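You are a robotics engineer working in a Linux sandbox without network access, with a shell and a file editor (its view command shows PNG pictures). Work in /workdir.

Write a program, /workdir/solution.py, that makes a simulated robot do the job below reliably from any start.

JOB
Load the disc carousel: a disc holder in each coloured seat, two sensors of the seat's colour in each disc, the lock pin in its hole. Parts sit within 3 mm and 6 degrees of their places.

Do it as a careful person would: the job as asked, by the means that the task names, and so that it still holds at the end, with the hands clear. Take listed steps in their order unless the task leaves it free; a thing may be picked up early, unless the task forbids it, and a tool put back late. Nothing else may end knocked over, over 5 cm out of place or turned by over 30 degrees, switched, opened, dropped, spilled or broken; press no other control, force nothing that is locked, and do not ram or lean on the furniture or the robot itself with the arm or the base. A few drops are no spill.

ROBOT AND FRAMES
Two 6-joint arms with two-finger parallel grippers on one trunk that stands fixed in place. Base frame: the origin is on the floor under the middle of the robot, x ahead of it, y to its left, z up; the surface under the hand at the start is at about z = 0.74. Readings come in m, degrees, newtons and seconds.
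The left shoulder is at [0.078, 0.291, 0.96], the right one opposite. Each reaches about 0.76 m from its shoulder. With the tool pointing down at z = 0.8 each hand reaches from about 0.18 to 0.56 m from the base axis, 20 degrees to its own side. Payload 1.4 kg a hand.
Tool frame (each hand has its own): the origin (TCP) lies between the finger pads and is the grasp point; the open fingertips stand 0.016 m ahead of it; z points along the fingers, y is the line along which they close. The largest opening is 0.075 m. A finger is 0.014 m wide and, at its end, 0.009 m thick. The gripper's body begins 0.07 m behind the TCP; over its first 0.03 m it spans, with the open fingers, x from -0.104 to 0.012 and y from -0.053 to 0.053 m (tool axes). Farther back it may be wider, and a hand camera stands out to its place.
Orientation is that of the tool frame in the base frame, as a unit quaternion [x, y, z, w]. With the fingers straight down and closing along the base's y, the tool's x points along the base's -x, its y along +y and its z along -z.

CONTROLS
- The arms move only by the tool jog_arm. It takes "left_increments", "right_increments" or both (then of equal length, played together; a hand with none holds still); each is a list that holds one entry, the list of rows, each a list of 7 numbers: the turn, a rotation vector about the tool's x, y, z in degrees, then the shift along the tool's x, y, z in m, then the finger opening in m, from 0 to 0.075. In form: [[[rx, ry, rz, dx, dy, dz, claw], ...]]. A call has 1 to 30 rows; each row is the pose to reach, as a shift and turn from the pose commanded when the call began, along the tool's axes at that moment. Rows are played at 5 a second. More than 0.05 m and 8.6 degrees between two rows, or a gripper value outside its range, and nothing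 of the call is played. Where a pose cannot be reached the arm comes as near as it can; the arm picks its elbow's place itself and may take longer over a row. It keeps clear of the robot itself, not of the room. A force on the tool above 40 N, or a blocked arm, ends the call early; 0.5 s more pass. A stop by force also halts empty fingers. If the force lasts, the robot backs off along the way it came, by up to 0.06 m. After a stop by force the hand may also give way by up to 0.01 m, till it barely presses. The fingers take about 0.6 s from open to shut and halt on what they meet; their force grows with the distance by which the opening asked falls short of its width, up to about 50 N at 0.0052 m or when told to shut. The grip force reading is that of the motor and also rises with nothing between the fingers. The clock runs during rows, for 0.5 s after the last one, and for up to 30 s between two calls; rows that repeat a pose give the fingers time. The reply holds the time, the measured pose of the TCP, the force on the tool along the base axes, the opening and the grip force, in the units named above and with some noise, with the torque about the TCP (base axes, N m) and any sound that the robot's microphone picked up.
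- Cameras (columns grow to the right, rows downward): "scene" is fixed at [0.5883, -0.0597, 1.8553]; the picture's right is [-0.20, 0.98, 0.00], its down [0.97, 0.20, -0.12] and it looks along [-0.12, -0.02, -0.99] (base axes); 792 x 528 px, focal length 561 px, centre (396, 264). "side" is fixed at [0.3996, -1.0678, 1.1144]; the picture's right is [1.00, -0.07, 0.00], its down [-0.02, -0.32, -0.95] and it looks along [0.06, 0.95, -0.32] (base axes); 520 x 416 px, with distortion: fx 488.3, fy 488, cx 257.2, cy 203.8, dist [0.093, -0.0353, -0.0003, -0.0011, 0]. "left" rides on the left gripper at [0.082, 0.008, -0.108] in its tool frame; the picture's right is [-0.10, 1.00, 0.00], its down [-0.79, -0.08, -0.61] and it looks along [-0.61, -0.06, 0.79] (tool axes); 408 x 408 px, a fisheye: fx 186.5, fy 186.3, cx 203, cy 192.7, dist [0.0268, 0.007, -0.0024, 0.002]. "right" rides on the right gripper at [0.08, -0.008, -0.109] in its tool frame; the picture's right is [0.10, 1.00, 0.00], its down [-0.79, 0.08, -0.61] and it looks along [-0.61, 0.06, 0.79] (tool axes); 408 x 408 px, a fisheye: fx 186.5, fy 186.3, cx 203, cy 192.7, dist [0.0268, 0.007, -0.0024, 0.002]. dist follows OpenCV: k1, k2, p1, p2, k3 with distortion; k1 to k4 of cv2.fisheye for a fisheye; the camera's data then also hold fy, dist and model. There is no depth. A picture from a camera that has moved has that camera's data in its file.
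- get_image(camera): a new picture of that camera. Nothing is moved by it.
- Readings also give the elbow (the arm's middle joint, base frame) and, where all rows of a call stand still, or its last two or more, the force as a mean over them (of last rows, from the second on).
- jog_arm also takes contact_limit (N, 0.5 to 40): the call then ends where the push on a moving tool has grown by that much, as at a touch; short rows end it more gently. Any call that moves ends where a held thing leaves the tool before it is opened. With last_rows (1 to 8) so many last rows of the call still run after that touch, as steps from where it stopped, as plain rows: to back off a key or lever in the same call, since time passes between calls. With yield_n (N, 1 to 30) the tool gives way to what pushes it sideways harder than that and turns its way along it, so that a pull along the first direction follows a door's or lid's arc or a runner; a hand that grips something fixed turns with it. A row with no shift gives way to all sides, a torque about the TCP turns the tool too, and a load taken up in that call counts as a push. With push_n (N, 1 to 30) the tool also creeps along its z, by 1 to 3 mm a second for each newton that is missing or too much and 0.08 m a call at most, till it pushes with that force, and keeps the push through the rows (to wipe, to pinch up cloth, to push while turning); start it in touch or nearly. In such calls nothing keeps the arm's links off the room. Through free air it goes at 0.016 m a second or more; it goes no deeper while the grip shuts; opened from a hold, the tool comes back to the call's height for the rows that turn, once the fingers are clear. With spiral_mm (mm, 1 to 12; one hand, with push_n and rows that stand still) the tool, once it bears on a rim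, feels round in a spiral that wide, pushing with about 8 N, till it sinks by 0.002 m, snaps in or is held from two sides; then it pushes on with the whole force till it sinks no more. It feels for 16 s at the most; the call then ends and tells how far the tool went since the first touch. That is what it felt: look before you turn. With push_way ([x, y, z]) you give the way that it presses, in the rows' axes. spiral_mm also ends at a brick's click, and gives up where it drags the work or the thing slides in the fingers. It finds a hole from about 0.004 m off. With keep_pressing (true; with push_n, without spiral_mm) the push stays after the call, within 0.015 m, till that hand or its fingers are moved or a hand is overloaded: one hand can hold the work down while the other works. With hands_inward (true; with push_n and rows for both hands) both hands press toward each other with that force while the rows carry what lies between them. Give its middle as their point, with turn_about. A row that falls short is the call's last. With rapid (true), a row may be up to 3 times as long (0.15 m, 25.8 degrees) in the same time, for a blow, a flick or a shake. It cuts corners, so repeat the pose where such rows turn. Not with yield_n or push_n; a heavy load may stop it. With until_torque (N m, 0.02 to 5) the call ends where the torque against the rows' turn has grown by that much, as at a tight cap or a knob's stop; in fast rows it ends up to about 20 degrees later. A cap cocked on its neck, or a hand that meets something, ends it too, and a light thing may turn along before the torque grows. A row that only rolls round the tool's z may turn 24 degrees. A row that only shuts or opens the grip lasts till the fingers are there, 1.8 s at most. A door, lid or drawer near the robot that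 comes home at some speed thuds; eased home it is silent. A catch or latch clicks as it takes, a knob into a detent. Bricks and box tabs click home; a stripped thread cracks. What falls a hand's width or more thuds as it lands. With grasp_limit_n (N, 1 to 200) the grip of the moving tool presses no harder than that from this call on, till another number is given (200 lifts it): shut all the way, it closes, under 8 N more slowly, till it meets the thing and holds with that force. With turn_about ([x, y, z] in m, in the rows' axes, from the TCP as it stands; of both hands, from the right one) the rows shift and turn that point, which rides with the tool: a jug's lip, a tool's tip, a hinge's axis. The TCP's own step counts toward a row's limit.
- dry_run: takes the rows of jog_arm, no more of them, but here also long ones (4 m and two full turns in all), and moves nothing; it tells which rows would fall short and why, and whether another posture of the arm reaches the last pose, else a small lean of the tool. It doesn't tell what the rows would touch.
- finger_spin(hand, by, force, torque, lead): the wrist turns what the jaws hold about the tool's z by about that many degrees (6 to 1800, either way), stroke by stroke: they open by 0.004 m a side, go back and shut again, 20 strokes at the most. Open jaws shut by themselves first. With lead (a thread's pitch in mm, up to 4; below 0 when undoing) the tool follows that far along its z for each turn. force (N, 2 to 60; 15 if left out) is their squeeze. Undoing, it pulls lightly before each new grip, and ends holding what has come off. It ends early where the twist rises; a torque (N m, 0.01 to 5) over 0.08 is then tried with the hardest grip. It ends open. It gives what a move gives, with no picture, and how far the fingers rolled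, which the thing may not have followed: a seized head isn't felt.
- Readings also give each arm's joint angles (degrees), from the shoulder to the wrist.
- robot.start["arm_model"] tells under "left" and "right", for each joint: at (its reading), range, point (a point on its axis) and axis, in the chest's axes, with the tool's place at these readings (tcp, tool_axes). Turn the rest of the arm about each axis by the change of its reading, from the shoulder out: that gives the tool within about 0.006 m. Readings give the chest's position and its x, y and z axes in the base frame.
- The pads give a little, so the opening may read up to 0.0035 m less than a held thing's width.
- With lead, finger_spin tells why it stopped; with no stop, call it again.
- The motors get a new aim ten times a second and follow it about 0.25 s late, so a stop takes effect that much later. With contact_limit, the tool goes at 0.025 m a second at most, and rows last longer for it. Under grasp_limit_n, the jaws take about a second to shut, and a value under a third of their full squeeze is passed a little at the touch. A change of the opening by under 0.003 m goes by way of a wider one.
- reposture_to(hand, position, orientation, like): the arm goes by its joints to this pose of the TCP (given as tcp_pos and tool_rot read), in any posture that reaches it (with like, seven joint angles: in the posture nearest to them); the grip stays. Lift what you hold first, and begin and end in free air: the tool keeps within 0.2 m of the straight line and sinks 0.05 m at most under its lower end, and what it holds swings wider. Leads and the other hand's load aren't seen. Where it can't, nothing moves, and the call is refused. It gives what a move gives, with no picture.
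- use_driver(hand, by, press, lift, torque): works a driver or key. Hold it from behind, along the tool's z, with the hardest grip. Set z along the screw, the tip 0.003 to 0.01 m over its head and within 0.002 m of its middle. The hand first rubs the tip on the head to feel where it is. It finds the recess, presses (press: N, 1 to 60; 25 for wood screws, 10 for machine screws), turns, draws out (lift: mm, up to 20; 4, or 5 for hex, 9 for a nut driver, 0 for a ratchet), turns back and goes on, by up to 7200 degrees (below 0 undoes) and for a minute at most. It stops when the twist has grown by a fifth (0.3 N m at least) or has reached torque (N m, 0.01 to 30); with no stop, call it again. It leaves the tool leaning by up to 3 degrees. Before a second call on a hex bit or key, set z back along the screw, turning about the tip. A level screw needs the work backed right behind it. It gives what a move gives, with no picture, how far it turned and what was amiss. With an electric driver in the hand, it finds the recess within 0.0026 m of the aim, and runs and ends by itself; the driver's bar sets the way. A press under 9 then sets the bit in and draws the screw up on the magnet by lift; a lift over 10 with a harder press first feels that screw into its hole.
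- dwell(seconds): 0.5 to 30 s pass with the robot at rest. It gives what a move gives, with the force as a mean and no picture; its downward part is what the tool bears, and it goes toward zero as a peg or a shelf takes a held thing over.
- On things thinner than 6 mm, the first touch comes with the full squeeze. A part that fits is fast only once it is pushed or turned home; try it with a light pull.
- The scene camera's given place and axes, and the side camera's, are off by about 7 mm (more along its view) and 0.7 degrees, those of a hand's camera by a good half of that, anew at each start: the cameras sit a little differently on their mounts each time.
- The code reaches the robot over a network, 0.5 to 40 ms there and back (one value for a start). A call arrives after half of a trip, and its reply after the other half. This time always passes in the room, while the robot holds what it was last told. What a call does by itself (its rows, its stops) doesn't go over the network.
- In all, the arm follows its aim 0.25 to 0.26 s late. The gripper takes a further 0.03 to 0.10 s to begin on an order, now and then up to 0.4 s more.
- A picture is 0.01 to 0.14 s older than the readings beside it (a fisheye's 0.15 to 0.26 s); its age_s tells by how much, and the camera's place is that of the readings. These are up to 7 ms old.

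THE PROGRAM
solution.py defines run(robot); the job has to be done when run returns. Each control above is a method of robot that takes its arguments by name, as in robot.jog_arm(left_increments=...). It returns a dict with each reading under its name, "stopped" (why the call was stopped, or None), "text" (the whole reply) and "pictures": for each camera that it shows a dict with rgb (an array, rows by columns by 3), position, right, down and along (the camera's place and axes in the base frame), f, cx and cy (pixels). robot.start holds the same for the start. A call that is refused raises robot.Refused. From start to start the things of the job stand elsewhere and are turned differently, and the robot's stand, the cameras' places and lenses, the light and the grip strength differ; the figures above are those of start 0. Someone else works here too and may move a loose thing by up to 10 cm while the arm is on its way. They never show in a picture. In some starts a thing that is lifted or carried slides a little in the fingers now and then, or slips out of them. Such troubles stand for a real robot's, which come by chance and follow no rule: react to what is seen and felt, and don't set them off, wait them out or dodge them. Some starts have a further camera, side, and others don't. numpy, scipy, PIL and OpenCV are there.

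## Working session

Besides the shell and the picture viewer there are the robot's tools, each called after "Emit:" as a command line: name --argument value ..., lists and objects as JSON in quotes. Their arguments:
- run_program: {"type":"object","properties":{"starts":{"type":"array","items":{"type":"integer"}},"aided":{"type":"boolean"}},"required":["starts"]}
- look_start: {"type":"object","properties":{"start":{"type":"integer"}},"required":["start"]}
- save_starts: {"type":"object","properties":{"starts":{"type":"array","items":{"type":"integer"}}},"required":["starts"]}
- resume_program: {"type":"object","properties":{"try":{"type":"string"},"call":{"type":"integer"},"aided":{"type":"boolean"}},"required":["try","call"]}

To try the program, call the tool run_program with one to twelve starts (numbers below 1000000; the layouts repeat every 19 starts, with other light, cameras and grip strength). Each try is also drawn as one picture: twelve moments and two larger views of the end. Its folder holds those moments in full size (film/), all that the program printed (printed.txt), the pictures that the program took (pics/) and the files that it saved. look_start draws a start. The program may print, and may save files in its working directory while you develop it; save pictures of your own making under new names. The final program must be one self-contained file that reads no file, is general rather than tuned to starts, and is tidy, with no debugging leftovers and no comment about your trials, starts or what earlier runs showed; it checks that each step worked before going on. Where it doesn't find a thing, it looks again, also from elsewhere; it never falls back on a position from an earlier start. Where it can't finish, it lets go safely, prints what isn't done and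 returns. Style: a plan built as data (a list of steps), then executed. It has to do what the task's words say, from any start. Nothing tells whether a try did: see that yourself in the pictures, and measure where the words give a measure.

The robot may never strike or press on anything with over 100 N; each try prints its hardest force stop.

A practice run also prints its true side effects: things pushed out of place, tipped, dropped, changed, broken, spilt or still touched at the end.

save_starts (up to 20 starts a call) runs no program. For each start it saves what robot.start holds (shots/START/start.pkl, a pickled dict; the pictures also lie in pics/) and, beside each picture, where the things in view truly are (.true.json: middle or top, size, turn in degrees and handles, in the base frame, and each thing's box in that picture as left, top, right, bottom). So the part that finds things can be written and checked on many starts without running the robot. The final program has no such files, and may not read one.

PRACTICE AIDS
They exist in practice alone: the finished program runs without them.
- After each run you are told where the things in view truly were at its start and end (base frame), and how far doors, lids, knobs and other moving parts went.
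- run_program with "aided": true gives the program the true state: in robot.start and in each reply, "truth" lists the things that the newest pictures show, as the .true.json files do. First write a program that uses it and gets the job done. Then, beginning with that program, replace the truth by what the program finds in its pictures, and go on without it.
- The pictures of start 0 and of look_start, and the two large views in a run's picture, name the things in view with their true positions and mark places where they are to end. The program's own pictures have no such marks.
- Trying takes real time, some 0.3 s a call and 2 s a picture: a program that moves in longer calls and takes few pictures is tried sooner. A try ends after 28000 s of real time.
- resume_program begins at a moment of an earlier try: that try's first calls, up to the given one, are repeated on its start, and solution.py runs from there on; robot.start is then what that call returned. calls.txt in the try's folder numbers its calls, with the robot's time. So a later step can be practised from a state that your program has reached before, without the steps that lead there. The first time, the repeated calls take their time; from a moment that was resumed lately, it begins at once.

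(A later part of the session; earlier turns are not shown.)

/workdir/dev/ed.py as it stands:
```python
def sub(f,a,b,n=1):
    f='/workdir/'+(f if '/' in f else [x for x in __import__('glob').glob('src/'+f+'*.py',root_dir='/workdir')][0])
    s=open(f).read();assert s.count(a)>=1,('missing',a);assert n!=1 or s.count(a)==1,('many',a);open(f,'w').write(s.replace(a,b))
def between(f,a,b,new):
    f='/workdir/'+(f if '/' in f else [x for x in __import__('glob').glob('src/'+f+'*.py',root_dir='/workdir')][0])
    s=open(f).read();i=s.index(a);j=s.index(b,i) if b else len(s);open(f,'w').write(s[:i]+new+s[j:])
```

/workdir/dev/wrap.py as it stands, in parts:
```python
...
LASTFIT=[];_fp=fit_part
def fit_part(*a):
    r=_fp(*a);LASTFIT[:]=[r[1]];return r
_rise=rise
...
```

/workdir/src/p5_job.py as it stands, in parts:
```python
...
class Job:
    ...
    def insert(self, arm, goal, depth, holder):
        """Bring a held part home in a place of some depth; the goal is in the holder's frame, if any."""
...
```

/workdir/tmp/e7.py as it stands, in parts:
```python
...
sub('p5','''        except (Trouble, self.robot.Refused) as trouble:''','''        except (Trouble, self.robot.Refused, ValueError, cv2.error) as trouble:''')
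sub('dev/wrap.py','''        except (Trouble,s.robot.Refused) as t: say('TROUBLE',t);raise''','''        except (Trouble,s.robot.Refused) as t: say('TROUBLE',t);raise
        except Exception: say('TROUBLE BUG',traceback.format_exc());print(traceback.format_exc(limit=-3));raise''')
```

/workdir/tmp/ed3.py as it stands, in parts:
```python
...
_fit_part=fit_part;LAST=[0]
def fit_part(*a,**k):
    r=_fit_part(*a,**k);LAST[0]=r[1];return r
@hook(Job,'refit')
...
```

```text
truly, at the end (base frame, m): disc holder middle [0.277, 0.177, 0.75], turned -124.0 degrees; green-top sensor middle [0.198, -0.27, 0.758], turned -135.0 degrees; green-top sensor middle [0.395, -0.432, 0.758], turned -178.0 degrees; disc holder middle [0.392, 0.162, 0.75], turned 51.0 degrees; blue-top sensor middle [0.588, -0.354, 0.758], turned -150.0 degrees; blue-top sensor middle [0.372, -0.269, 0.758], turned 150.0 degrees; disc holder middle [0.208, 0.011, 0.75], turned 42.0 degrees; purple-top sensor middle [0.441, -0.5, 0.758], turned -145.0 degrees; purple-top sensor middle [0.508, -0.555, 0.758], turned -104.0 degrees; disc holder middle [0.44, 0.056, 0.75], turned 1.0 degrees; red-top sensor middle [0.188, -0.511, 0.758], turned 97.0 degrees; red-top sensor middle [0.284, -0.341, 0.758], turned 37.0 degrees; disc holder middle [0.288, 0.312, 0.75], turned -3.0 degrees; yellow-top sensor middle [0.171, -0.384, 0.758], turned 64.0 degrees; yellow-top sensor middle [0.434, -0.292, 0.758], turned 13.0 degrees; lock pin middle [0.276, -0.604, 0.763], turned 55.0 degrees
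Traceback (most recent call last):
  File "solution.py", line 1752, in strays
    yield examine_stray(sights, colour, head, obstacles)
          ~~~~~~~~~~~~~^^^^^^^^^^^^^^^^^^^^^^^^^^^^^^^^^
  File "solution.py", line 793, in examine_stray
    frame = fitted(frame, True, (9, 7, 5), head_edges)
  File "solution.py", line 752, in fitted
    return fit_part(sights, colour, frame, spread, reaches, edges=edges)[0]
           ~~~~~~~~^^^^^^^^^^^^^^^^^^^^^^^^^^^^^^^^^^^^^^^^^^^^^^^^^^^^^
TypeError: fit_part() got an unexpected keyword argument 'edges'

Traceback (most recent call last):
  File "solution.py", line 1752, in strays
    yield examine_stray(sights, colour, head, obstacles)
          ~~~~~~~~~~~~~^^^^^^^^^^^^^^^^^^^^^^^^^^^^^^^^^
  File "solution.py", line 793, in examine_stray
    frame = fitted(frame, True, (9, 7, 5), head_edges)
  File "solution.py", line 752, in fitted
    return fit_part(sights, colour, frame, spread, reaches, edges=edges)[0]
           ~~~~~~~~^^^^^^^^^^^^^^^^^^^^^^^^^^^^^^^^^^^^^^^^^^^^^^^^^^^^^
TypeError: fit_part() got an unexpected keyword argument 'edges'

Traceback (most recent call last):
  File "solution.py", line 1752, in strays
    yield examine_stray(sights, colour, head, obstacles)
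          ~~~~~~~~~~~~~^^^^^^^^^^^^^^^^^^^^^^^^^^^^^^^^^
  File "solution.py", line 793, in examine_stray
    frame = fitted(frame, True, (9, 7, 5), head_edges)
  File "solution.py", line 752, in fitted
    return fit_part(sights, colour, frame, spread, reaches, edges=edges)[0]
           ~~~~~~~~^^^^^^^^^^^^^^^^^^^^^^^^^^^^^^^^^^^^^^^^^^^^^^^^^^^^^
TypeError: fit_part() got an unexpected keyword argument 'edges'

Traceback (most recent call last):
  File "solution.py", line 2157, in _
    for p in old(s,*a):
             ~~~^^^^^^
  File "solution.py", line 1752, in strays
    yield examine_stray(sights, colour, head, obstacles)
          ~~~~~~~~~~~~~^^^^^^^^^^^^^^^^^^^^^^^^^^^^^^^^^
  File "solution.py", line 793, in examine_stray
    frame = fitted(frame, True, (9, 7, 5), head_edges)
  File "solution.py", line 752, in fitted
    return fit_part(sights, colour, frame, spread, reaches, edges=edges)[0]
           ~~~~~~~~^^^^^^^^^^^^^^^^^^^^^^^^^^^^^^^^^^^^^^^^^^^^^^^^^^^^^
TypeError: fit_part() got an unexpected keyword argument 'edges'

real 151 in calls 140 calls 84

start 38: the program ran to its end; ended at 557 s after 374 calls; force stops 0; side effects: none; picture: runs/031_start38/film.png
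truly, at the start (base frame, m): disc holder middle [0.4, 0.18, 0.75], turned 104.0 degrees; green-top sensor middle [0.673, -0.194, 0.758], turned -121.0 degrees; green-top sensor middle [0.59, -0.457, 0.758], turned 131.0 degrees; disc holder middle [0.365, 0.068, 0.75], turned -58.0 degrees; blue-top sensor middle [0.652, -0.051, 0.758], turned 102.0 degrees; blue-top sensor middle [0.325, -0.481, 0.758], turned 67.0 degrees; disc holder middle [0.447, 0.285, 0.75], turned -76.0 degrees; purple-top sensor middle [0.431, -0.261, 0.758], turned -131.0 degrees; purple-top sensor middle [0.437, -0.589, 0.758], turned -29.0 degrees; disc holder middle [0.635, 0.056, 0.75], turned 93.0 degrees; red-top sensor middle [0.354, -0.26, 0.758], turned -22.0 degrees; red-top sensor middle [0.335, -0.546, 0.758], turned 58.0 degrees; disc holder middle [0.482, 0.073, 0.75], turned 17.0 degrees; yellow-top sensor middle [0.486, -0.598, 0.758], turned -72.0 degrees; yellow-top sensor middle [0.324, -0.363, 0.758], turned 8.0 degrees; lock pin middle [0.672, -0.33, 0.763], turned -100.0 degrees
truly, at the end (base frame, m): disc holder middle [0.571, -0.12, 0.796], turned 90.0 degrees; green-top sensor middle [0.362, 0.029, 0.758], turned 143.0 degrees; green-top sensor middle [0.416, -0.167, 0.815], turned 126.0 degrees; disc holder middle [0.507, -0.035, 0.796], turned 162.0 degrees; blue-top sensor middle [0.652, -0.051, 0.758], turned 102.0 degrees; blue-top sensor middle [0.325, -0.481, 0.758], turned 67.0 degrees; disc holder middle [0.407, -0.067, 0.796], turned -126.0 degrees; purple-top sensor middle [0.431, -0.261, 0.758], turned -131.0 degrees; purple-top sensor middle [0.437, -0.589, 0.758], turned -29.0 degrees; disc holder middle [0.508, -0.207, 0.796], turned 18.0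 degrees; red-top sensor middle [0.354, -0.26, 0.758], turned -22.0 degrees; red-top sensor middle [0.335, -0.546, 0.758], turned 58.0 degrees; disc holder middle [0.406, -0.174, 0.796], turned -54.0 degrees; yellow-top sensor middle [0.486, -0.598, 0.758], turned -72.0 degrees; yellow-top sensor middle [0.324, -0.363, 0.758], turned 8.0 degrees; lock pin middle [0.672, -0.33, 0.763], turned -100.0 degrees
Traceback (most recent call last):
  File "solution.py", line 1752, in strays
    yield examine_stray(sights, colour, head, obstacles)
          ~~~~~~~~~~~~~^^^^^^^^^^^^^^^^^^^^^^^^^^^^^^^^^
  File "solution.py", line 793, in examine_stray
    frame = fitted(frame, True, (9, 7, 5), head_edges)
  File "solution.py", line 752, in fitted
    return fit_part(sights, colour, frame, spread, reaches, edges=edges)[0]
           ~~~~~~~~^^^^^^^^^^^^^^^^^^^^^^^^^^^^^^^^^^^^^^^^^^^^^^^^^^^^^
TypeError: fit_part() got an unexpected keyword argument 'edges'

Traceback (most recent call last):
  File "solution.py", line 1752, in strays
    yield examine_stray(sights, colour, head, obstacles)
          ~~~~~~~~~~~~~^^^^^^^^^^^^^^^^^^^^^^^^^^^^^^^^^
  File "solution.py", line 793, in examine_stray
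    frame = fitted(frame, True, (9, 7, 5), head_edges)
  File "solution.py", line 752, in fitted
    return fit_part(sights, colour, frame, spread, reaches, edges=edges)[0]
           ~~~~~~~~^^^^^^^^^^^^^^^^^^^^^^^^^^^^^^^^^^^^^^^^^^^^^^^^^^^^^
TypeError: fit_part() got an unexpected keyword argument 'edges'

Traceback (most recent call last):
  File "solution.py", line 2157, in _
    for p in old(s,*a):
             ~~~^^^^^^
  File "solution.py", line 1752, in strays
    yield examine_stray(sights, colour, head, obstacles)
          ~~~~~~~~~~~~~^^^^^^^^^^^^^^^^^^^^^^^^^^^^^^^^^
  File "solution.py", line 793, in examine_stray
    frame = fitted(frame, True, (9, 7, 5), head_edges)
  File "solution.py", line 752, in fitted
    return fit_part(sights, colour, frame, spread, reaches, edges=edges)[0]
           ~~~~~~~~^^^^^^^^^^^^^^^^^^^^^^^^^^^^^^^^^^^^^^^^^^^^^^^^^^^^^
TypeError: fit_part() got an unexpected keyword argument 'edges'

real 610 in calls 582 calls 375

start 39: the program ran to its end; ended at 144 s after 84 calls; force stops 0; side effects: none; picture: runs/031_start39/film.png
truly, at the start (base frame, m): disc holder middle [0.222, 0.139, 0.75], turned -22.0 degrees; green-top sensor middle [0.215, 0.043, 0.758], turned 64.0 degrees; green-top sensor middle [0.533, -0.242, 0.758], turned 37.0 degrees; disc holder middle [0.284, 0.264, 0.75], turned 155.0 degrees; blue-top sensor middle [0.404, 0.133, 0.758], turned -76.0 degrees; blue-top sensor middle [0.237, -0.422, 0.758], turned 51.0 degrees; disc holder middle [0.34, 0.151, 0.75], turned 19.0 degrees; purple-top sensor middle [0.237, -0.225, 0.758], turned -161.0 degrees; purple-top sensor middle [0.343, -0.486, 0.758], turned -40.0 degrees; disc holder middle [0.418, 0.393, 0.75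], turned 80.0 degrees; red-top sensor middle [0.225, -0.132, 0.758], turned 42.0 degrees; red-top sensor middle [0.484, -0.175, 0.758], turned -108.0 degrees; disc holder middle [0.546, 0.121, 0.75], turned 114.0 degrees; yellow-top sensor middle [0.322, -0.159, 0.758], turned -88.0 degrees; yellow-top sensor middle [0.29, -0.152, 0.758], turned 108.0 degrees; lock pin middle [0.525, -0.14, 0.763], turned -158.0 degrees
truly, at the end (base frame, m): disc holder middle [0.222, 0.139, 0.75], turned -22.0 degrees; green-top sensor middle [0.215, 0.043, 0.758], turned 64.0 degrees; green-top sensor middle [0.533, -0.242, 0.758], turned 37.0 degrees; disc holder middle [0.286, 0.267, 0.75], turned 159.0 degrees; blue-top sensor middle [0.404, 0.133, 0.758], turned -76.0 degrees; blue-top sensor middle [0.237, -0.422, 0.758], turned 51.0 degrees; disc holder middle [0.34, 0.151, 0.75], turned 19.0 degrees; purple-top sensor middle [0.237, -0.225, 0.758], turned -161.0 degrees; purple-top sensor middle [0.343, -0.486, 0.758], turned -40.0 degrees; disc holder middle [0.418, 0.393, 0.75], turned 80.0 degrees; red-top sensor middle [0.225, -0.132, 0.758], turned 42.0 degrees; red-top sensor middle [0.484, -0.175, 0.758], turned -108.0 degrees; disc holder middle [0.546, 0.121, 0.75], turned 114.0 degrees; yellow-top sensor middle [0.322, -0.159, 0.758], turned -88.0 degrees; yellow-top sensor middle [0.29, -0.152, 0.758], turned 108.0 degrees; lock pin middle [0.525, -0.14, 0.763], turned -158.0 degrees
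the left arm was stopped: stopped in row 6 (left hand): the held thing left the tool; the commanded pose is now the measured one
Traceback (most recent call last):
  File "solution.py", line 1752, in strays
    yield examine_stray(sights, colour, head, obstacles)
          ~~~~~~~~~~~~~^^^^^^^^^^^^^^^^^^^^^^^^^^^^^^^^^
  File "solution.py", line 793, in examine_stray
    frame = fitted(frame, True, (9, 7, 5), head_edges)
  File "solution.py", line 752, in fitted
    return fit_part(sights, colour, frame, spread, reaches, edges=edges)[0]
           ~~~~~~~~^^^^^^^^^^^^^^^^^^^^^^^^^^^^^^^^^^^^^^^^^^^^^^^^^^^^^
TypeError: fit_part() got an unexpected keyword argument 'edges'

Traceback (most recent call last):
  File "solution.py", line 1752, in strays
    yield examine_stray(sights, colour, head, obstacles)
          ~~~~~~~~~~~~~^^^^^^^^^^^^^^^^^^^^^^^^^^^^^^^^^
  File "solution.py", line 793, in examine_stray
    frame = fitted(frame, True, (9, 7, 5), head_edges)
  File "solution.py", line 752, in fitted
    return fit_part(sights, colour, frame, spread, reaches, edges=edges)[0]
           ~~~~~~~~^^^^^^^^^^^^^^^^^^^^^^^^^^^^^^^^^^^^^^^^^^^^^^^^^^^^^
TypeError: fit_part() got an unexpected keyword argument 'edges'

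Traceback (most recent call last):
  File "solution.py", line 2157, in _
    for p in old(s,*a):
             ~~~^^^^^^
  File "solution.py", line 1752, in strays
    yield examine_stray(sights, colour, head, obstacles)
          ~~~~~~~~~~~~~^^^^^^^^^^^^^^^^^^^^^^^^^^^^^^^^^
  File "solution.py", line 793, in examine_stray
    frame = fitted(frame, True, (9, 7, 5), head_edges)
  File "solution.py", line 752, in fitted
    return fit_part(sights, colour, frame, spread, reaches, edges=edges)[0]
           ~~~~~~~~^^^^^^^^^^^^^^^^^^^^^^^^^^^^^^^^^^^^^^^^^^^^^^^^^^^^^
TypeError: fit_part() got an unexpected keyword argument 'edges'

real 160 in calls 145 calls 85

start 40: the program ran to its end; ended at 969 s after 689 calls; force stops 0; side effects: none; picture: runs/031_start40/film.png
truly, at the start (base frame, m): disc holder middle [0.608, 0.067, 0.75], turned -32.0 degrees; green-top sensor middle [0.302, -0.5, 0.758], turned -155.0 degrees; green-top sensor middle [0.278, -0.297, 0.758], turned 38.0 degrees; disc holder middle [0.435, 0.401, 0.75], turned -157.0 degrees; blue-top sensor middle [0.594, -0.292, 0.758], turned -134.0 degrees; blue-top sensor middle [0.468, -0.499, 0.758], turned -170.0 degrees; disc holder middle [0.354, 0.228, 0.75], turned 6.0 degrees; purple-top sensor middle [0.484, -0.313, 0.758], turned 120.0 degrees; purple-top sensor middle [0.503, -0.379, 0.758], turned -176.0 degrees; disc holder middle [0.605, 0.205, 0.75], turned 164.0 degrees; red-top sensor middle [0.522, -0.177, 0.758], turned 143.0 degrees; red-top sensor middle [0.289, -0.444, 0.758], turned 108.0 degrees; disc holder middle [0.473, 0.179, 0.75], turned 102.0 degrees; yellow-top sensor middle [0.619, -0.084, 0.758], turned 163.0 degrees; yellow-top sensor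 middle [0.273, -0.18, 0.758], turned -57.0 degrees; lock pin middle [0.297, -0.133, 0.763], turned 135.0 degrees
truly, at the end (base frame, m): disc holder middle [0.457, -0.106, 0.796], turned 19.0 degrees; green-top sensor middle [0.365, -0.065, 0.815], turned -55.0 degrees; green-top sensor middle [0.345, -0.08, 0.815], turned 126.0 degrees; disc holder middle [0.457, 0.066, 0.796], turned 163.0 degrees; blue-top sensor middle [0.463, -0.12, 0.815], turned -161.0 degrees; blue-top sensor middle [0.453, -0.095, 0.815], turned -163.0 degrees; disc holder middle [0.357, 0.034, 0.796], turned -127.0 degrees; purple-top sensor middle [0.534, -0.02, 0.815], turned 92.0 degrees; purple-top sensor middle [0.508, -0.021, 0.815], turned -90.0 degrees; disc holder middle [0.52, -0.02, 0.796], turned 92.0 degrees; red-top sensor middle [0.461, 0.081, 0.815], turned 162.0 degrees; red-top sensor middle [0.453, 0.056, 0.815], turned -17.0 degrees; disc holder middle [0.356, -0.072, 0.796], turned -54.0 degrees; yellow-top sensor middle [0.345, 0.043, 0.815], turned -127.0 degrees; yellow-top sensor middle [0.366, 0.027, 0.815], turned 54.0 degrees; lock pin middle [0.314, -0.02, 0.785], turned 150.0 degrees
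The carousel is loaded and locked.
real 1093 in calls 1058 calls 690

start 41: the program ran to its end; ended at 998 s after 721 calls; force stops 0; side effects: none; picture: runs/031_start41/film.png
truly, at the start (base frame, m): disc holder middle [0.228, 0.121, 0.75], turned -164.0 degrees; green-top sensor middle [0.473, -0.239, 0.758], turned 171.0 degrees; green-top sensor middle [0.23, -0.255, 0.758], turned -41.0 degrees; disc holder middle [0.437, 0.27, 0.75], turned 17.0 degrees; blue-top sensor middle [0.322, -0.216, 0.758], turned -37.0 degrees; blue-top sensor middle [0.524, -0.373, 0.758], turned 26.0 degrees; disc holder middle [0.409, 0.12, 0.75], turned -84.0 degrees; purple-top sensor middle [0.467, -0.352, 0.758], turned 29.0 degrees; purple-top sensor middle [0.248, -0.185, 0.758], turned 104.0 degrees; disc holder middle [0.348, 0.315, 0.75], turned -100.0 degrees; red-top sensor middle [0.481, -0.442, 0.758], turned 51.0 degrees; red-top sensor middle [0.222, -0.321, 0.758], turned 54.0 degrees; disc holder middle [0.496, 0.071, 0.75], turned -13.0 degrees; yellow-top sensor middle [0.303, -0.542, 0.758], turned -147.0 degrees; yellow-top sensor middle [0.229, -0.394, 0.758], turned -56.0 degrees; lock pin middle [0.424, -0.54, 0.763], turned -150.0 degrees
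truly, at the end (base frame, m): disc holder middle [0.47, -0.07, 0.796], turned 91.0 degrees; green-top sensor middle [0.316, -0.116, 0.815], turned -54.0 degrees; green-top sensor middle [0.294, -0.13, 0.815], turned -55.0 degrees; disc holder middle [0.306, -0.017, 0.796], turned -126.0 degrees; blue-top sensor middle [0.412, -0.17, 0.815], turned 18.0 degrees; blue-top sensor middle [0.404, -0.146, 0.815], turned 17.0 degrees; disc holder middle [0.407, -0.156, 0.796], turned 18.0 degrees; purple-top sensor middle [0.485, -0.069, 0.815], turned 91.0 degrees; purple-top sensor middle [0.458, -0.07, 0.815], turned -90.0 degrees; disc holder middle [0.407, 0.016, 0.796], turned 162.0 degrees; red-top sensor middle [0.403, 0.005, 0.815], turned -18.0 degrees; red-top sensor middle [0.412, 0.029, 0.815], turned 162.0 degrees; disc holder middle [0.306, -0.122, 0.796], turned -54.0 degrees; yellow-top sensor middle [0.315, -0.023, 0.815], turned -125.0 degrees; yellow-top sensor middle [0.294, -0.008, 0.815], turned 53.0 degrees; lock pin middle [0.264, -0.07, 0.785], turned -90.0 degrees
The carousel is loaded and locked.
real 1145 in calls 1101 calls 722

start 43: the program ran to its end; ended at 1000 s after 738 calls; force stops 0; side effects: none; picture: runs/031_start43/film.png
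truly, at the start (base frame, m): disc holder middle [0.585, 0.099, 0.75], turned -106.0 degrees; green-top sensor middle [0.333, -0.241, 0.758], turned -55.0 degrees; green-top sensor middle [0.497, -0.494, 0.758], turned -42.0 degrees; disc holder middle [0.569, 0.192, 0.75], turned -56.0 degrees; blue-top sensor middle [0.324, -0.592, 0.758], turned 56.0 degrees; blue-top sensor middle [0.269, -0.354, 0.758], turned -83.0 degrees; disc holder middle [0.263, -0.113, 0.75], turned 112.0 degrees; purple-top sensor middle [0.607, -0.456, 0.758], turned -131.0 degrees; purple-top sensor middle [0.438, -0.589, 0.758], turned 95.0 degrees; disc holder middle [0.443, 0.271, 0.75], turned -83.0 degrees; red-top sensor middle [0.309, -0.006, 0.758], turned -147.0 degrees; red-top sensor middle [0.56, -0.531, 0.758], turned -139.0 degrees; disc holder middle [0.394, 0.037, 0.75], turned 86.0 degrees; yellow-top sensor middle [0.617, -0.103, 0.758], turned 9.0 degrees; yellow-top sensor middle [0.586, -0.273, 0.758], turned -71.0 degrees; lock pin middle [0.576, -0.328, 0.763], turned -22.0 degrees
truly, at the end (base frame, m): disc holder middle [0.356, -0.173, 0.796], turned -53.0 degrees; green-top sensor middle [0.345, -0.182, 0.815], turned 127.0 degrees; green-top sensor middle [0.366, -0.167, 0.815], turned 128.0 degrees; disc holder middle [0.356, -0.067, 0.796], turned -127.0 degrees; blue-top sensor middle [0.462, -0.22, 0.815], turned 17.0 degrees; blue-top sensor middle [0.454, -0.195, 0.815], turned -163.0 degrees; disc holder middle [0.457, -0.206, 0.796], turned 18.0 degrees; purple-top sensor middle [0.535, -0.119, 0.815], turned -90.0 degrees; purple-top sensor middle [0.509, -0.12, 0.815], turned 92.0 degrees; disc holder middle [0.458, -0.034, 0.796], turned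 163.0 degrees; red-top sensor middle [0.455, -0.044, 0.815], turned 163.0 degrees; red-top sensor middle [0.462, -0.02, 0.815], turned -18.0 degrees; disc holder middle [0.52, -0.12, 0.796], turned 91.0 degrees; yellow-top sensor middle [0.345, -0.058, 0.815], turned 53.0 degrees; yellow-top sensor middle [0.365, -0.073, 0.815], turned -126.0 degrees; lock pin middle [0.314, -0.12, 0.785], turned 38.0 degrees
The carousel is loaded and locked.
real 1181 in calls 1137 calls 739
```

```bash
cd /workdir && python3 - <<'E'
import sys;sys.path.insert(0,'dev')
from ed import *
sub('dev/wrap.py','''def fit_part(*a):
    r=_fp(*a);''','''def fit_part(*a,**k):
    r=_fp(*a,**k);''')
E
for s in 25 38 27 35; do echo == $s; grep -n "BUG" runs/031_start$s/log.txt | head -1; n=$(grep -n "BUG" runs/031_start$s/log.txt | head -1 | cut -d: -f1); head -$((n-1)) runs/031_start$s/log.txt | tail -14 | cut -c1-170; done
```

```text
== 25
362: 397 TROUBLE BUG Traceback (most recent call last):
 377     refit blue 14/58 [0.1 0.2 -0.1][0.0 0.0 -0.0] at [60.4 -299.5 7.6] 0.1
 377     refit blue 14/58 [0.1 0.2 -0.1][0.0 0.0 -0.0] at [60.4 -299.5 7.6] 0.1
 378   settle True 1 [0.4 0.5 2.6] -> [0.0 -0.7 -1.3][-0.4 0.2 -0.0]
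 379   line z [39.2] miss [0.6 -1.1 3.4] F [-1.3, 0.8, 4.0]
 381   look r False 0 0.0 tip moved [0.0 -0.0 0.0] q [-24, 42, 102, 40, 73, 85]
 381     refit blue 10/58 [-0.1 -0.1 0.0][0.0 -0.0 0.0] at [60.8 -301.2 0.0] -0.1
 381     refit blue 11/58 [-0.1 -0.2 0.1][0.0 -0.0 0.0] at [60.8 -301.2 0.0] -0.1
 382   grip [33.0 33.2] 0.0
 383   line z [77.6] miss [-1.5 0.9 -1.8] F [-0.3, -0.1, -2.5]
 385   look r False 0 0.0 tip moved [-0.0 0.0 0.0] q [-24, 37, 100, 47, 73, 85]
 385     refit blue 18/58 [-0.7 -0.3 0.1][0.0 0.0 -1.0] at [60.1 -301.4 0.1] -1.1
 389   look r True 44 1.07 tip moved [-0.2 0.1 0.1] q [-11, 51, 47, 83, 90, -3]
 393   look r True 91 1.06 tip moved [0.0 0.3 0.2] q [-16, 51, 50, 83, 91, -44]
 397   look r True 35 1.0 tip moved [-0.0 -0.2 -0.4] q [-6, 50, 49, 83, 89, 38]
== 38
318: 374 TROUBLE BUG Traceback (most recent call last):
 352     refit green 6/58 [0.0 0.0 0.0][-0.0 -0.0 -0.0] at [-120.5 149.8 5.6] 90.2
 352     refit green 6/58 [0.0 0.0 0.0][-0.0 -0.0 -0.0] at [-120.5 149.8 5.6] 90.2
 352   settle True 0 [-0.5 -0.2 0.6] -> [-0.5 -0.2 0.6][-0.2 0.2 0.2]
 353   line z [37.7] miss [0.0 0.6 4.2] F [0.3, 1.2, 4.8]
 355   look r True 40 0.6 tip moved [0.0 -0.1 0.3] q [58, 51, 79, 53, 129, 94]
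 355     refit green 5/58 [0.0 -0.0 -0.0][0.0 -0.0 0.0] at [-119.9 150.7 1.0] 90.1
 355     refit green 5/58 [0.0 -0.0 -0.0][0.0 -0.0 0.0] at [-119.9 150.7 1.0] 90.1
 356   grip [37.0 37.1] 0.2
 357   line z [77.2] miss [-0.9 -2.1 -3.5] F [-1.0, -1.0, -2.7]
 359   look r True 93 0.89 tip moved [0.1 0.6 -0.0] q [57, 48, 77, 58, 129, 94]
 359     refit green 7/58 [-0.0 0.0 0.0][0.0 0.0 0.0] at [-119.9 150.7 0.0] 90.1
 366   look l True 110 1.06 tip moved [0.4 -1.3 0.3] q [44, 52, 48, 78, 91, 3]
 370   look l True 123 0.96 tip moved [0.6 0.4 -0.1] q [49, 48, 53, 76, 91, 44]
 374   look l True 70 1.0 tip moved [1.4 -0.2 -0.4] q [38, 49, 53, 76, 92, -39]
== 27
604: 641 TROUBLE BUG Traceback (most recent call last):
 619     refit yellow 10/58 [0.0 0.0 -0.1][-0.0 0.0 0.0] at [-119.8 149.3 7.4] -149.9
 619     refit yellow 9/58 [0.0 0.0 -0.0][-0.0 0.0 0.0] at [-119.8 149.3 7.4] -149.9
 619   settle True 0 [0.2 -0.7 2.4] -> [0.2 -0.7 2.4][-0.3 -0.1 0.1]
 620   line z [39.9] miss [-0.0 1.6 3.4] F [0.2, 1.9, 5.3]
 622   look r False 21 0.91 tip moved [-0.0 -0.0 0.0] q [60, 38, 101, 24, 79, -25]
 622     refit yellow 11/58 [0.0 0.1 -0.1][0.0 -0.0 -0.0] at [-120.2 151.6 -0.1] -150.1
 622     refit yellow 11/58 [0.0 0.1 -0.1][0.0 -0.0 -0.0] at [-120.2 151.6 -0.2] -150.1
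 623   grip [35.0 35.0] 0.0
 624   line z [78.3] miss [-0.7 -2.6 -2.8] F [-1.0, -0.2, -2.3]
 626   look r True 26 0.96 tip moved [0.0 0.0 -0.3] q [60, 34, 99, 31, 79, -25]
 626     refit yellow 11/58 [0.6 0.3 -0.1][0.0 0.0 -1.4] at [-120.5 151.1 -0.1] -151.5
 633   look l True 121 1.01 tip moved [0.8 0.0 -0.1] q [51, 25, 91, 61, 90, 0]
 637   look l True 108 1.02 tip moved [0.4 0.3 0.1] q [57, 24, 92, 61, 89, 40]
 641   look l True 80 1.03 tip moved [-0.1 -0.3 0.0] q [43, 24, 92, 61, 90, -41]
== 35
20:  83 TROUBLE BUG Traceback (most recent call last):
  30   look l True 470 0.97 tip moved [-1.5 -1.1 -0.5] q [19, 10, 100, 67, 88, 0]
  36   look r True 453 0.99 tip moved [-7.2 -4.8 7.5] q [31, 11, 99, 69, 89, -1]
  40   look r True 392 0.99 tip moved [1.4 3.9 -2.3] q [46, 7, 113, 54, 94, 60]
  44   look r True 474 1.0 tip moved [-1.7 -0.9 -0.0] q [34, -4, 127, 24, 89, 0]
  48   look r True 406 0.99 tip moved [1.4 -1.7 -0.1] q [23, 8, 113, 55, 85, -64]
  52   look r True 356 0.94 tip moved [0.7 0.8 0.8] q [-6, 22, 94, 60, 74, -84]
  56   look r True 63 1.0 tip moved [2.9 -0.9 0.9] q [-46, 14, 96, 67, 90, -1]
  63   look r True 456 1.0 tip moved [-0.5 0.5 -0.7] q [53, 15, 105, 58, 89, -2]
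  67   look r True 440 1.0 tip moved [1.1 -0.6 -0.1] q [44, 12, 108, 57, 90, -41]
  71   look r True 293 1.0 tip moved [-1.3 0.3 0.4] q [62, 12, 108, 57, 89, 38]
  71  HUNT [-120.0 0.0 0.0] ['yellow'] found []
  75   look r True 179 1.01 tip moved [-2.9 -3.9 -3.6] q [24, 61, 28, 80, 90, -1]
  79   look r True 269 0.97 tip moved [2.2 2.8 -1.7] q [20, 62, 25, 78, 90, -42]
  83   look r True 250 1.0 tip moved [2.3 -0.0 1.8] q [29, 58, 34, 79, 88, 40]
```

```bash
cd /workdir && ls && cat dev/build.sh && wc src/*.py dev/wrap.py && cat dev/wrap.py
```

```text
dev
pics
runs
shots
solution.py
src
start0
tmp
#!/bin/sh
cd /workdir; cat src/p[0-9]*.py $@ > solution.py; python3 -m py_compile solution.py && rm -rf __pycache__
   318   1782  13306 src/p1_shapes.py
   515   3338  26619 src/p2_vision.py
   420   2727  23090 src/p3_arm.py
   268   2174  16088 src/p4_plan.py
   554   3375  27834 src/p5_job.py
   136    396   8307 dev/wrap.py
  2211  13792 115244 total


# ---- dev wrap
import pickle, time, traceback, sys
np.set_printoptions(precision=4,suppress=True,linewidth=200)
LOG=[];NOTES=[];TXT=[];JOB=[]
def say(*a): TXT.append(f"{len(LOG)-1:4d} "+' '.join(str(x) for x in a))
def mm(v): return '['+' '.join(f'{x*1000:.1f}' for x in v)+']'
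def six(e): return mm(e[:3])+'['+' '.join(f'{x/DEG:.1f}' for x in e[3:])+']'
class Logged:
    def __init__(s,robot): s.r=robot;s.start=robot.start;s.Refused=robot.Refused
    def __getattr__(s,name):
        def call(**kw):
            t=time.time();r=getattr(s.r,name)(**kw);LOG.append((name,kw,r,time.time()-t))
            odd={k:v for k,v in r.items() if v and not k.startswith(('left_','right_','chest','left joints','right joints')) and k not in('text','time_s','truth','pictures')}
            if odd: say('TEXT',odd)
            return r
        return call
def hook(cls,name):
    def deco(f):
        old=getattr(cls,name)
        setattr(cls,name,lambda s,*a,**k:f(old,s,*a,**k))
    return deco
@hook(Arm,'send')
def _(old,s,commands,**kw):
    q0,c0=s.joints,s.command
    try: return old(s,commands,**kw)
    finally: NOTES.append(('send',len(LOG),s.side,dict(q0=q0,c0=c0,cmds=np.array(commands),q=s.joints,slack=s.slack,tool=s.tool,opening=s.opening,width=s.width)))
@hook(Arm,'look')
def _(old,s,*a,**kw):
    before=s.trim@s.model.camera(s.joints,s.slack);t0=s.tool
    v=old(s,*a,**kw);v.index=len(LOG)
    NOTES.append(('look',len(LOG),s.side,dict(frame=v.frame,located=v.located,fit=tuple(v.fit),q=s.joints,slack=s.slack,width=s.width,mount=s.mount,state=s.model.state,before=before,hidden=np.packbits(v.hidden))))
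    say('  look',s.side[0],v.located,v.fit.matched,round(v.fit.share,2),'tip moved',mm(moved(s.tool,PAD[None])[0]-moved(t0,PAD[None])[0]),'q',(s.joints/DEG).round(0).astype(int).tolist())
    return v
@hook(Arm,'settle')
def _(old,s,goal,leeway,point=PAD,over=0.0,**kw):
    def m():
        a,b=s.slopes(goal,point);return a-a[2]*(b[1]/b[1,2]-np.eye(6)[2]) if over else a
    n=len(LOG);m0=m();r=old(s,goal,leeway,point,over,**kw)
    NOTES.append(('settle',len(LOG),s.side,dict(goal=goal,over=over,n=len(LOG)-n,ok=r,miss=m(),point=point)))
    say('  settle',r,len(LOG)-n,mm(m0[:3]),'->',six(m()));return r
@hook(Arm,'inch')
def _(old,s,steps,**kw):
    q=s.joints;r=old(s,steps,**kw);NOTES.append(('inch',len(LOG),s.side,dict(q0=q,q=s.joints,steps=steps,short=r,breakaway=s.breakaway,dip=bool(kw))));return r
@hook(Arm,'dip')
def _(old,s,drop,point=PAD):
    t=s.tool;old(s,drop,point);say('  dip',mm([drop]),'moved',mm(s.miss(t,point)),'F',LOG[-1][2][s.side+'_contact_force'])
@hook(Search,'missed')
def _(old,s,aim):
    old(s,aim);say('  MISSED',mm(aim),'next',mm(s.aim()))
@hook(Job,'sight')
def _(old,s,arm,holder=None):
    try: return old(s,arm,holder)
    finally: NOTES.append(('sight',len(LOG),arm.side,dict(colour=arm.held.colour,held=arm.held.frame,tool=arm.tool,holder=holder.frame if holder else None)))
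@hook(Arm,'press')
def _(old,s,drop,shake=0.0):
    t=s.tool;p=s.held.frame[:3,3];old(s,drop,shake);say('  press',mm([drop,shake]),'moved',mm(s.miss(t,p)),'F',LOG[-1][2][s.side+'_contact_force'])
@hook(Arm,'line')
def _(old,s,goal,*a,**kw):
    r=old(s,goal,*a,**kw);say('  line z',mm(goal[2:3,3]),'miss',mm(s.miss(goal)),'F',r[s.side+'_contact_force']);return r
@hook(Arm,'grip')
def _(old,s,*a,**kw):
    r=old(s,*a,**kw);say('  grip',mm([s.opening,s.width]),r[s.side+'_gripper_force']);return r
@hook(Job,'refit')
def _(old,s,view,part,*a,**kw):
    f0=part.frame;r=old(s,view,part,*a,**kw)
    NOTES.append(('refit',getattr(view,'index',0),part.colour,dict(before=f0,frame=part.frame,fit=tuple(r))))
    say('    refit',part.colour,f'{r.matched}/{r.seen}',six(steps_of(inverse(f0)@part.frame)),'at',mm(part.frame[:3,3]),round(yaw_of(part.frame)/DEG,1));return r
def pd(p): return f"{p.colour[:3]}{'' if p.upright else '_'}{mm(p.head)}{round(yaw_of(p.frame)/DEG) if p.upright else p.frame[2,:3].round(2).tolist()}/{p.match:.2f}"
@hook(Job,'take')
def _(old,s,leg):
    part,grasp=leg.part,leg.grasp;NOTES.append(('take',len(LOG),leg.arm.side,dict(colour=part.colour,frame=part.frame,grasp=grasp.frame,width=grasp.width,skew=leg.skew.turn,last=leg.last,carousel=leg.arm.model.carousel,parts=[(p.colour,p.frame) for p in s.loose],fitted={k:(p.colour,p.frame) for k,p in s.fitted.items()})))
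    say(' TAKE',leg.arm.side,pd(part),'' if grasp.square else 'ROUGH','tilt',round(np.arcsin(-(part.frame@grasp.frame)[2,0])/DEG),'w',mm([grasp.width]),'pad',mm(moved(grasp.frame,PAD[None])[0]),'skew',(steps_of(leg.skew.turn)[4:]/DEG).round(),'cost',round(leg.cost,1),'last',leg.last);old(s,leg)
    say('  held off',six(steps_of(grasp.frame@leg.arm.held.frame)))
@hook(Job,'drag')
def _(old,s,leg):
    part,grasp=leg.part,leg.grasp;NOTES.append(('take',len(LOG),leg.arm.side,dict(colour=part.colour,frame=part.frame,grasp=grasp.frame,width=grasp.width,skew=leg.skew.turn,last=leg.last,carousel=leg.arm.model.carousel,parts=[(p.colour,p.frame) for p in s.loose],fitted={k:(p.colour,p.frame) for k,p in s.fitted.items()})))
    say(' DRAG',leg.arm.side,pd(part),'by',mm((leg.goal-part.frame)[:3,3]),'tilt',round(np.arcsin(-(part.frame@grasp.frame)[2,0])/DEG),'cost',round(leg.cost,1));old(s,leg)
@hook(Job,'strays')
def _(old,s,*a):
    for p in old(s,*a):
        if p.match>0.15: say('  stray',pd(p))
        yield p
@hook(Job,'insert')
def _(old,s,arm,goal,depth,holder):
    NOTES.append(('put',len(LOG),arm.side,dict(goal=holder.frame@goal if holder else goal,depth=depth,held=arm.held.frame)));say(' PUT',mm((holder.frame@goal if holder else goal)[:3,3]));return old(s,arm,goal,depth,holder)
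@hook(Job,'set_down')
def _(old,s,leg,place):
    NOTES.append(('put',len(LOG),leg.arm.side,dict(goal=place,depth=0,held=leg.arm.held.frame)));say(' DOWN',pd(Part(leg.part.colour,place)),'tilt',round(np.arcsin(-(place@leg.grasp.frame)[2,0])/DEG));return old(s,leg,place)
@hook(Job,'sits')
def _(old,s,view,p,place):
    ok=old(s,view,p,place);NOTES.append(('sits',len(LOG),'',dict(frame=p.frame,place=place,ok=ok,colour=p.colour)))
    say('  sits' if ok else '  NOT SITS',p.colour,'off',six(steps_of(inverse(place)@nearest_twin(p.kind,p.frame,place))));return ok
@hook(Job,'attempt')
def _(old,s,action,*a):
    def act(*a):
        try: action(*a)
        except (Trouble,s.robot.Refused) as t: say('TROUBLE',t);raise
        except Exception: say('TROUBLE BUG',traceback.format_exc());print(traceback.format_exc(limit=-3));raise
    return old(s,act,*a)
@hook(Job,'hunt')
def _(old,s,place,colours,step=None):
    n=len(s.loose);i=len(LOG);old(s,place,colours,step);say(' HUNT',mm(place),colours,'found',[pd(p) for p in s.loose[n:]])
    NOTES.append(('hunt',len(LOG),'',dict(first=i,place=place,colours=colours,parts=[(p.colour,p.frame) for p in s.loose[:n]],fitted={k:(p.colour,p.frame) for k,p in s.fitted.items()},found=[(p.colour,p.frame) for p in s.loose[n:]])))
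@hook(Job,'recognise')
def _(old,s,views,step):
    ok=old(s,views,step);say(' RECOGNISE',step.name,ok,six(LASTFIT[0].steps),LASTFIT[0].matched,LASTFIT[0].seen);return ok
LASTFIT=[];_fp=fit_part
def fit_part(*a,**k):
    r=_fp(*a,**k);LASTFIT[:]=[r[1]];return r
_rise=rise
def rise(view,disc):
    r=_rise(view,disc);say('  rise',mm([r]));return r
@hook(Job,'fit')
def _(old,s,step):
    if step.name in s.fitted: return
    JOB[:]=[s];say('STEP',step.name,'loose',[(p.colour[:3],round(float(p.match),2)) for p in s.loose] if step is STEPS[0] else len(s.loose));old(s,step)
    if step.name not in s.fitted: say('GAVE UP',[pd(p) for p in s.loose])
def finish():
    pics={}
    for i,l in enumerate(LOG):
        for c,p in l[2].get('pictures',{}).items() if i else ():
            p['rgb']=cv2.imencode('.png',p['rgb'])[1]
            if c!='scene': pics[i]=p.pop('rgb')
    keys=list(pics)
    for k in range(0,len(keys),100): pickle.dump({i:pics[i] for i in keys[k:k+100]},open(f'pics{k//100}.pkl','wb'))
    pickle.dump((LOG,NOTES),open('log.pkl','wb'));open('log.txt','w').write('\n'.join(TXT)+'\n')
_run=run
def run(robot):
    LOG.append(('start',{},robot.start,0));t=time.time()
    try: _run(Logged(robot))
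    except Exception: print(traceback.format_exc(limit=-4))
    finally:
        finish()
        print('real',round(time.time()-t),'in calls',round(sum(l[3] for l in LOG)),'calls',len(LOG))
```

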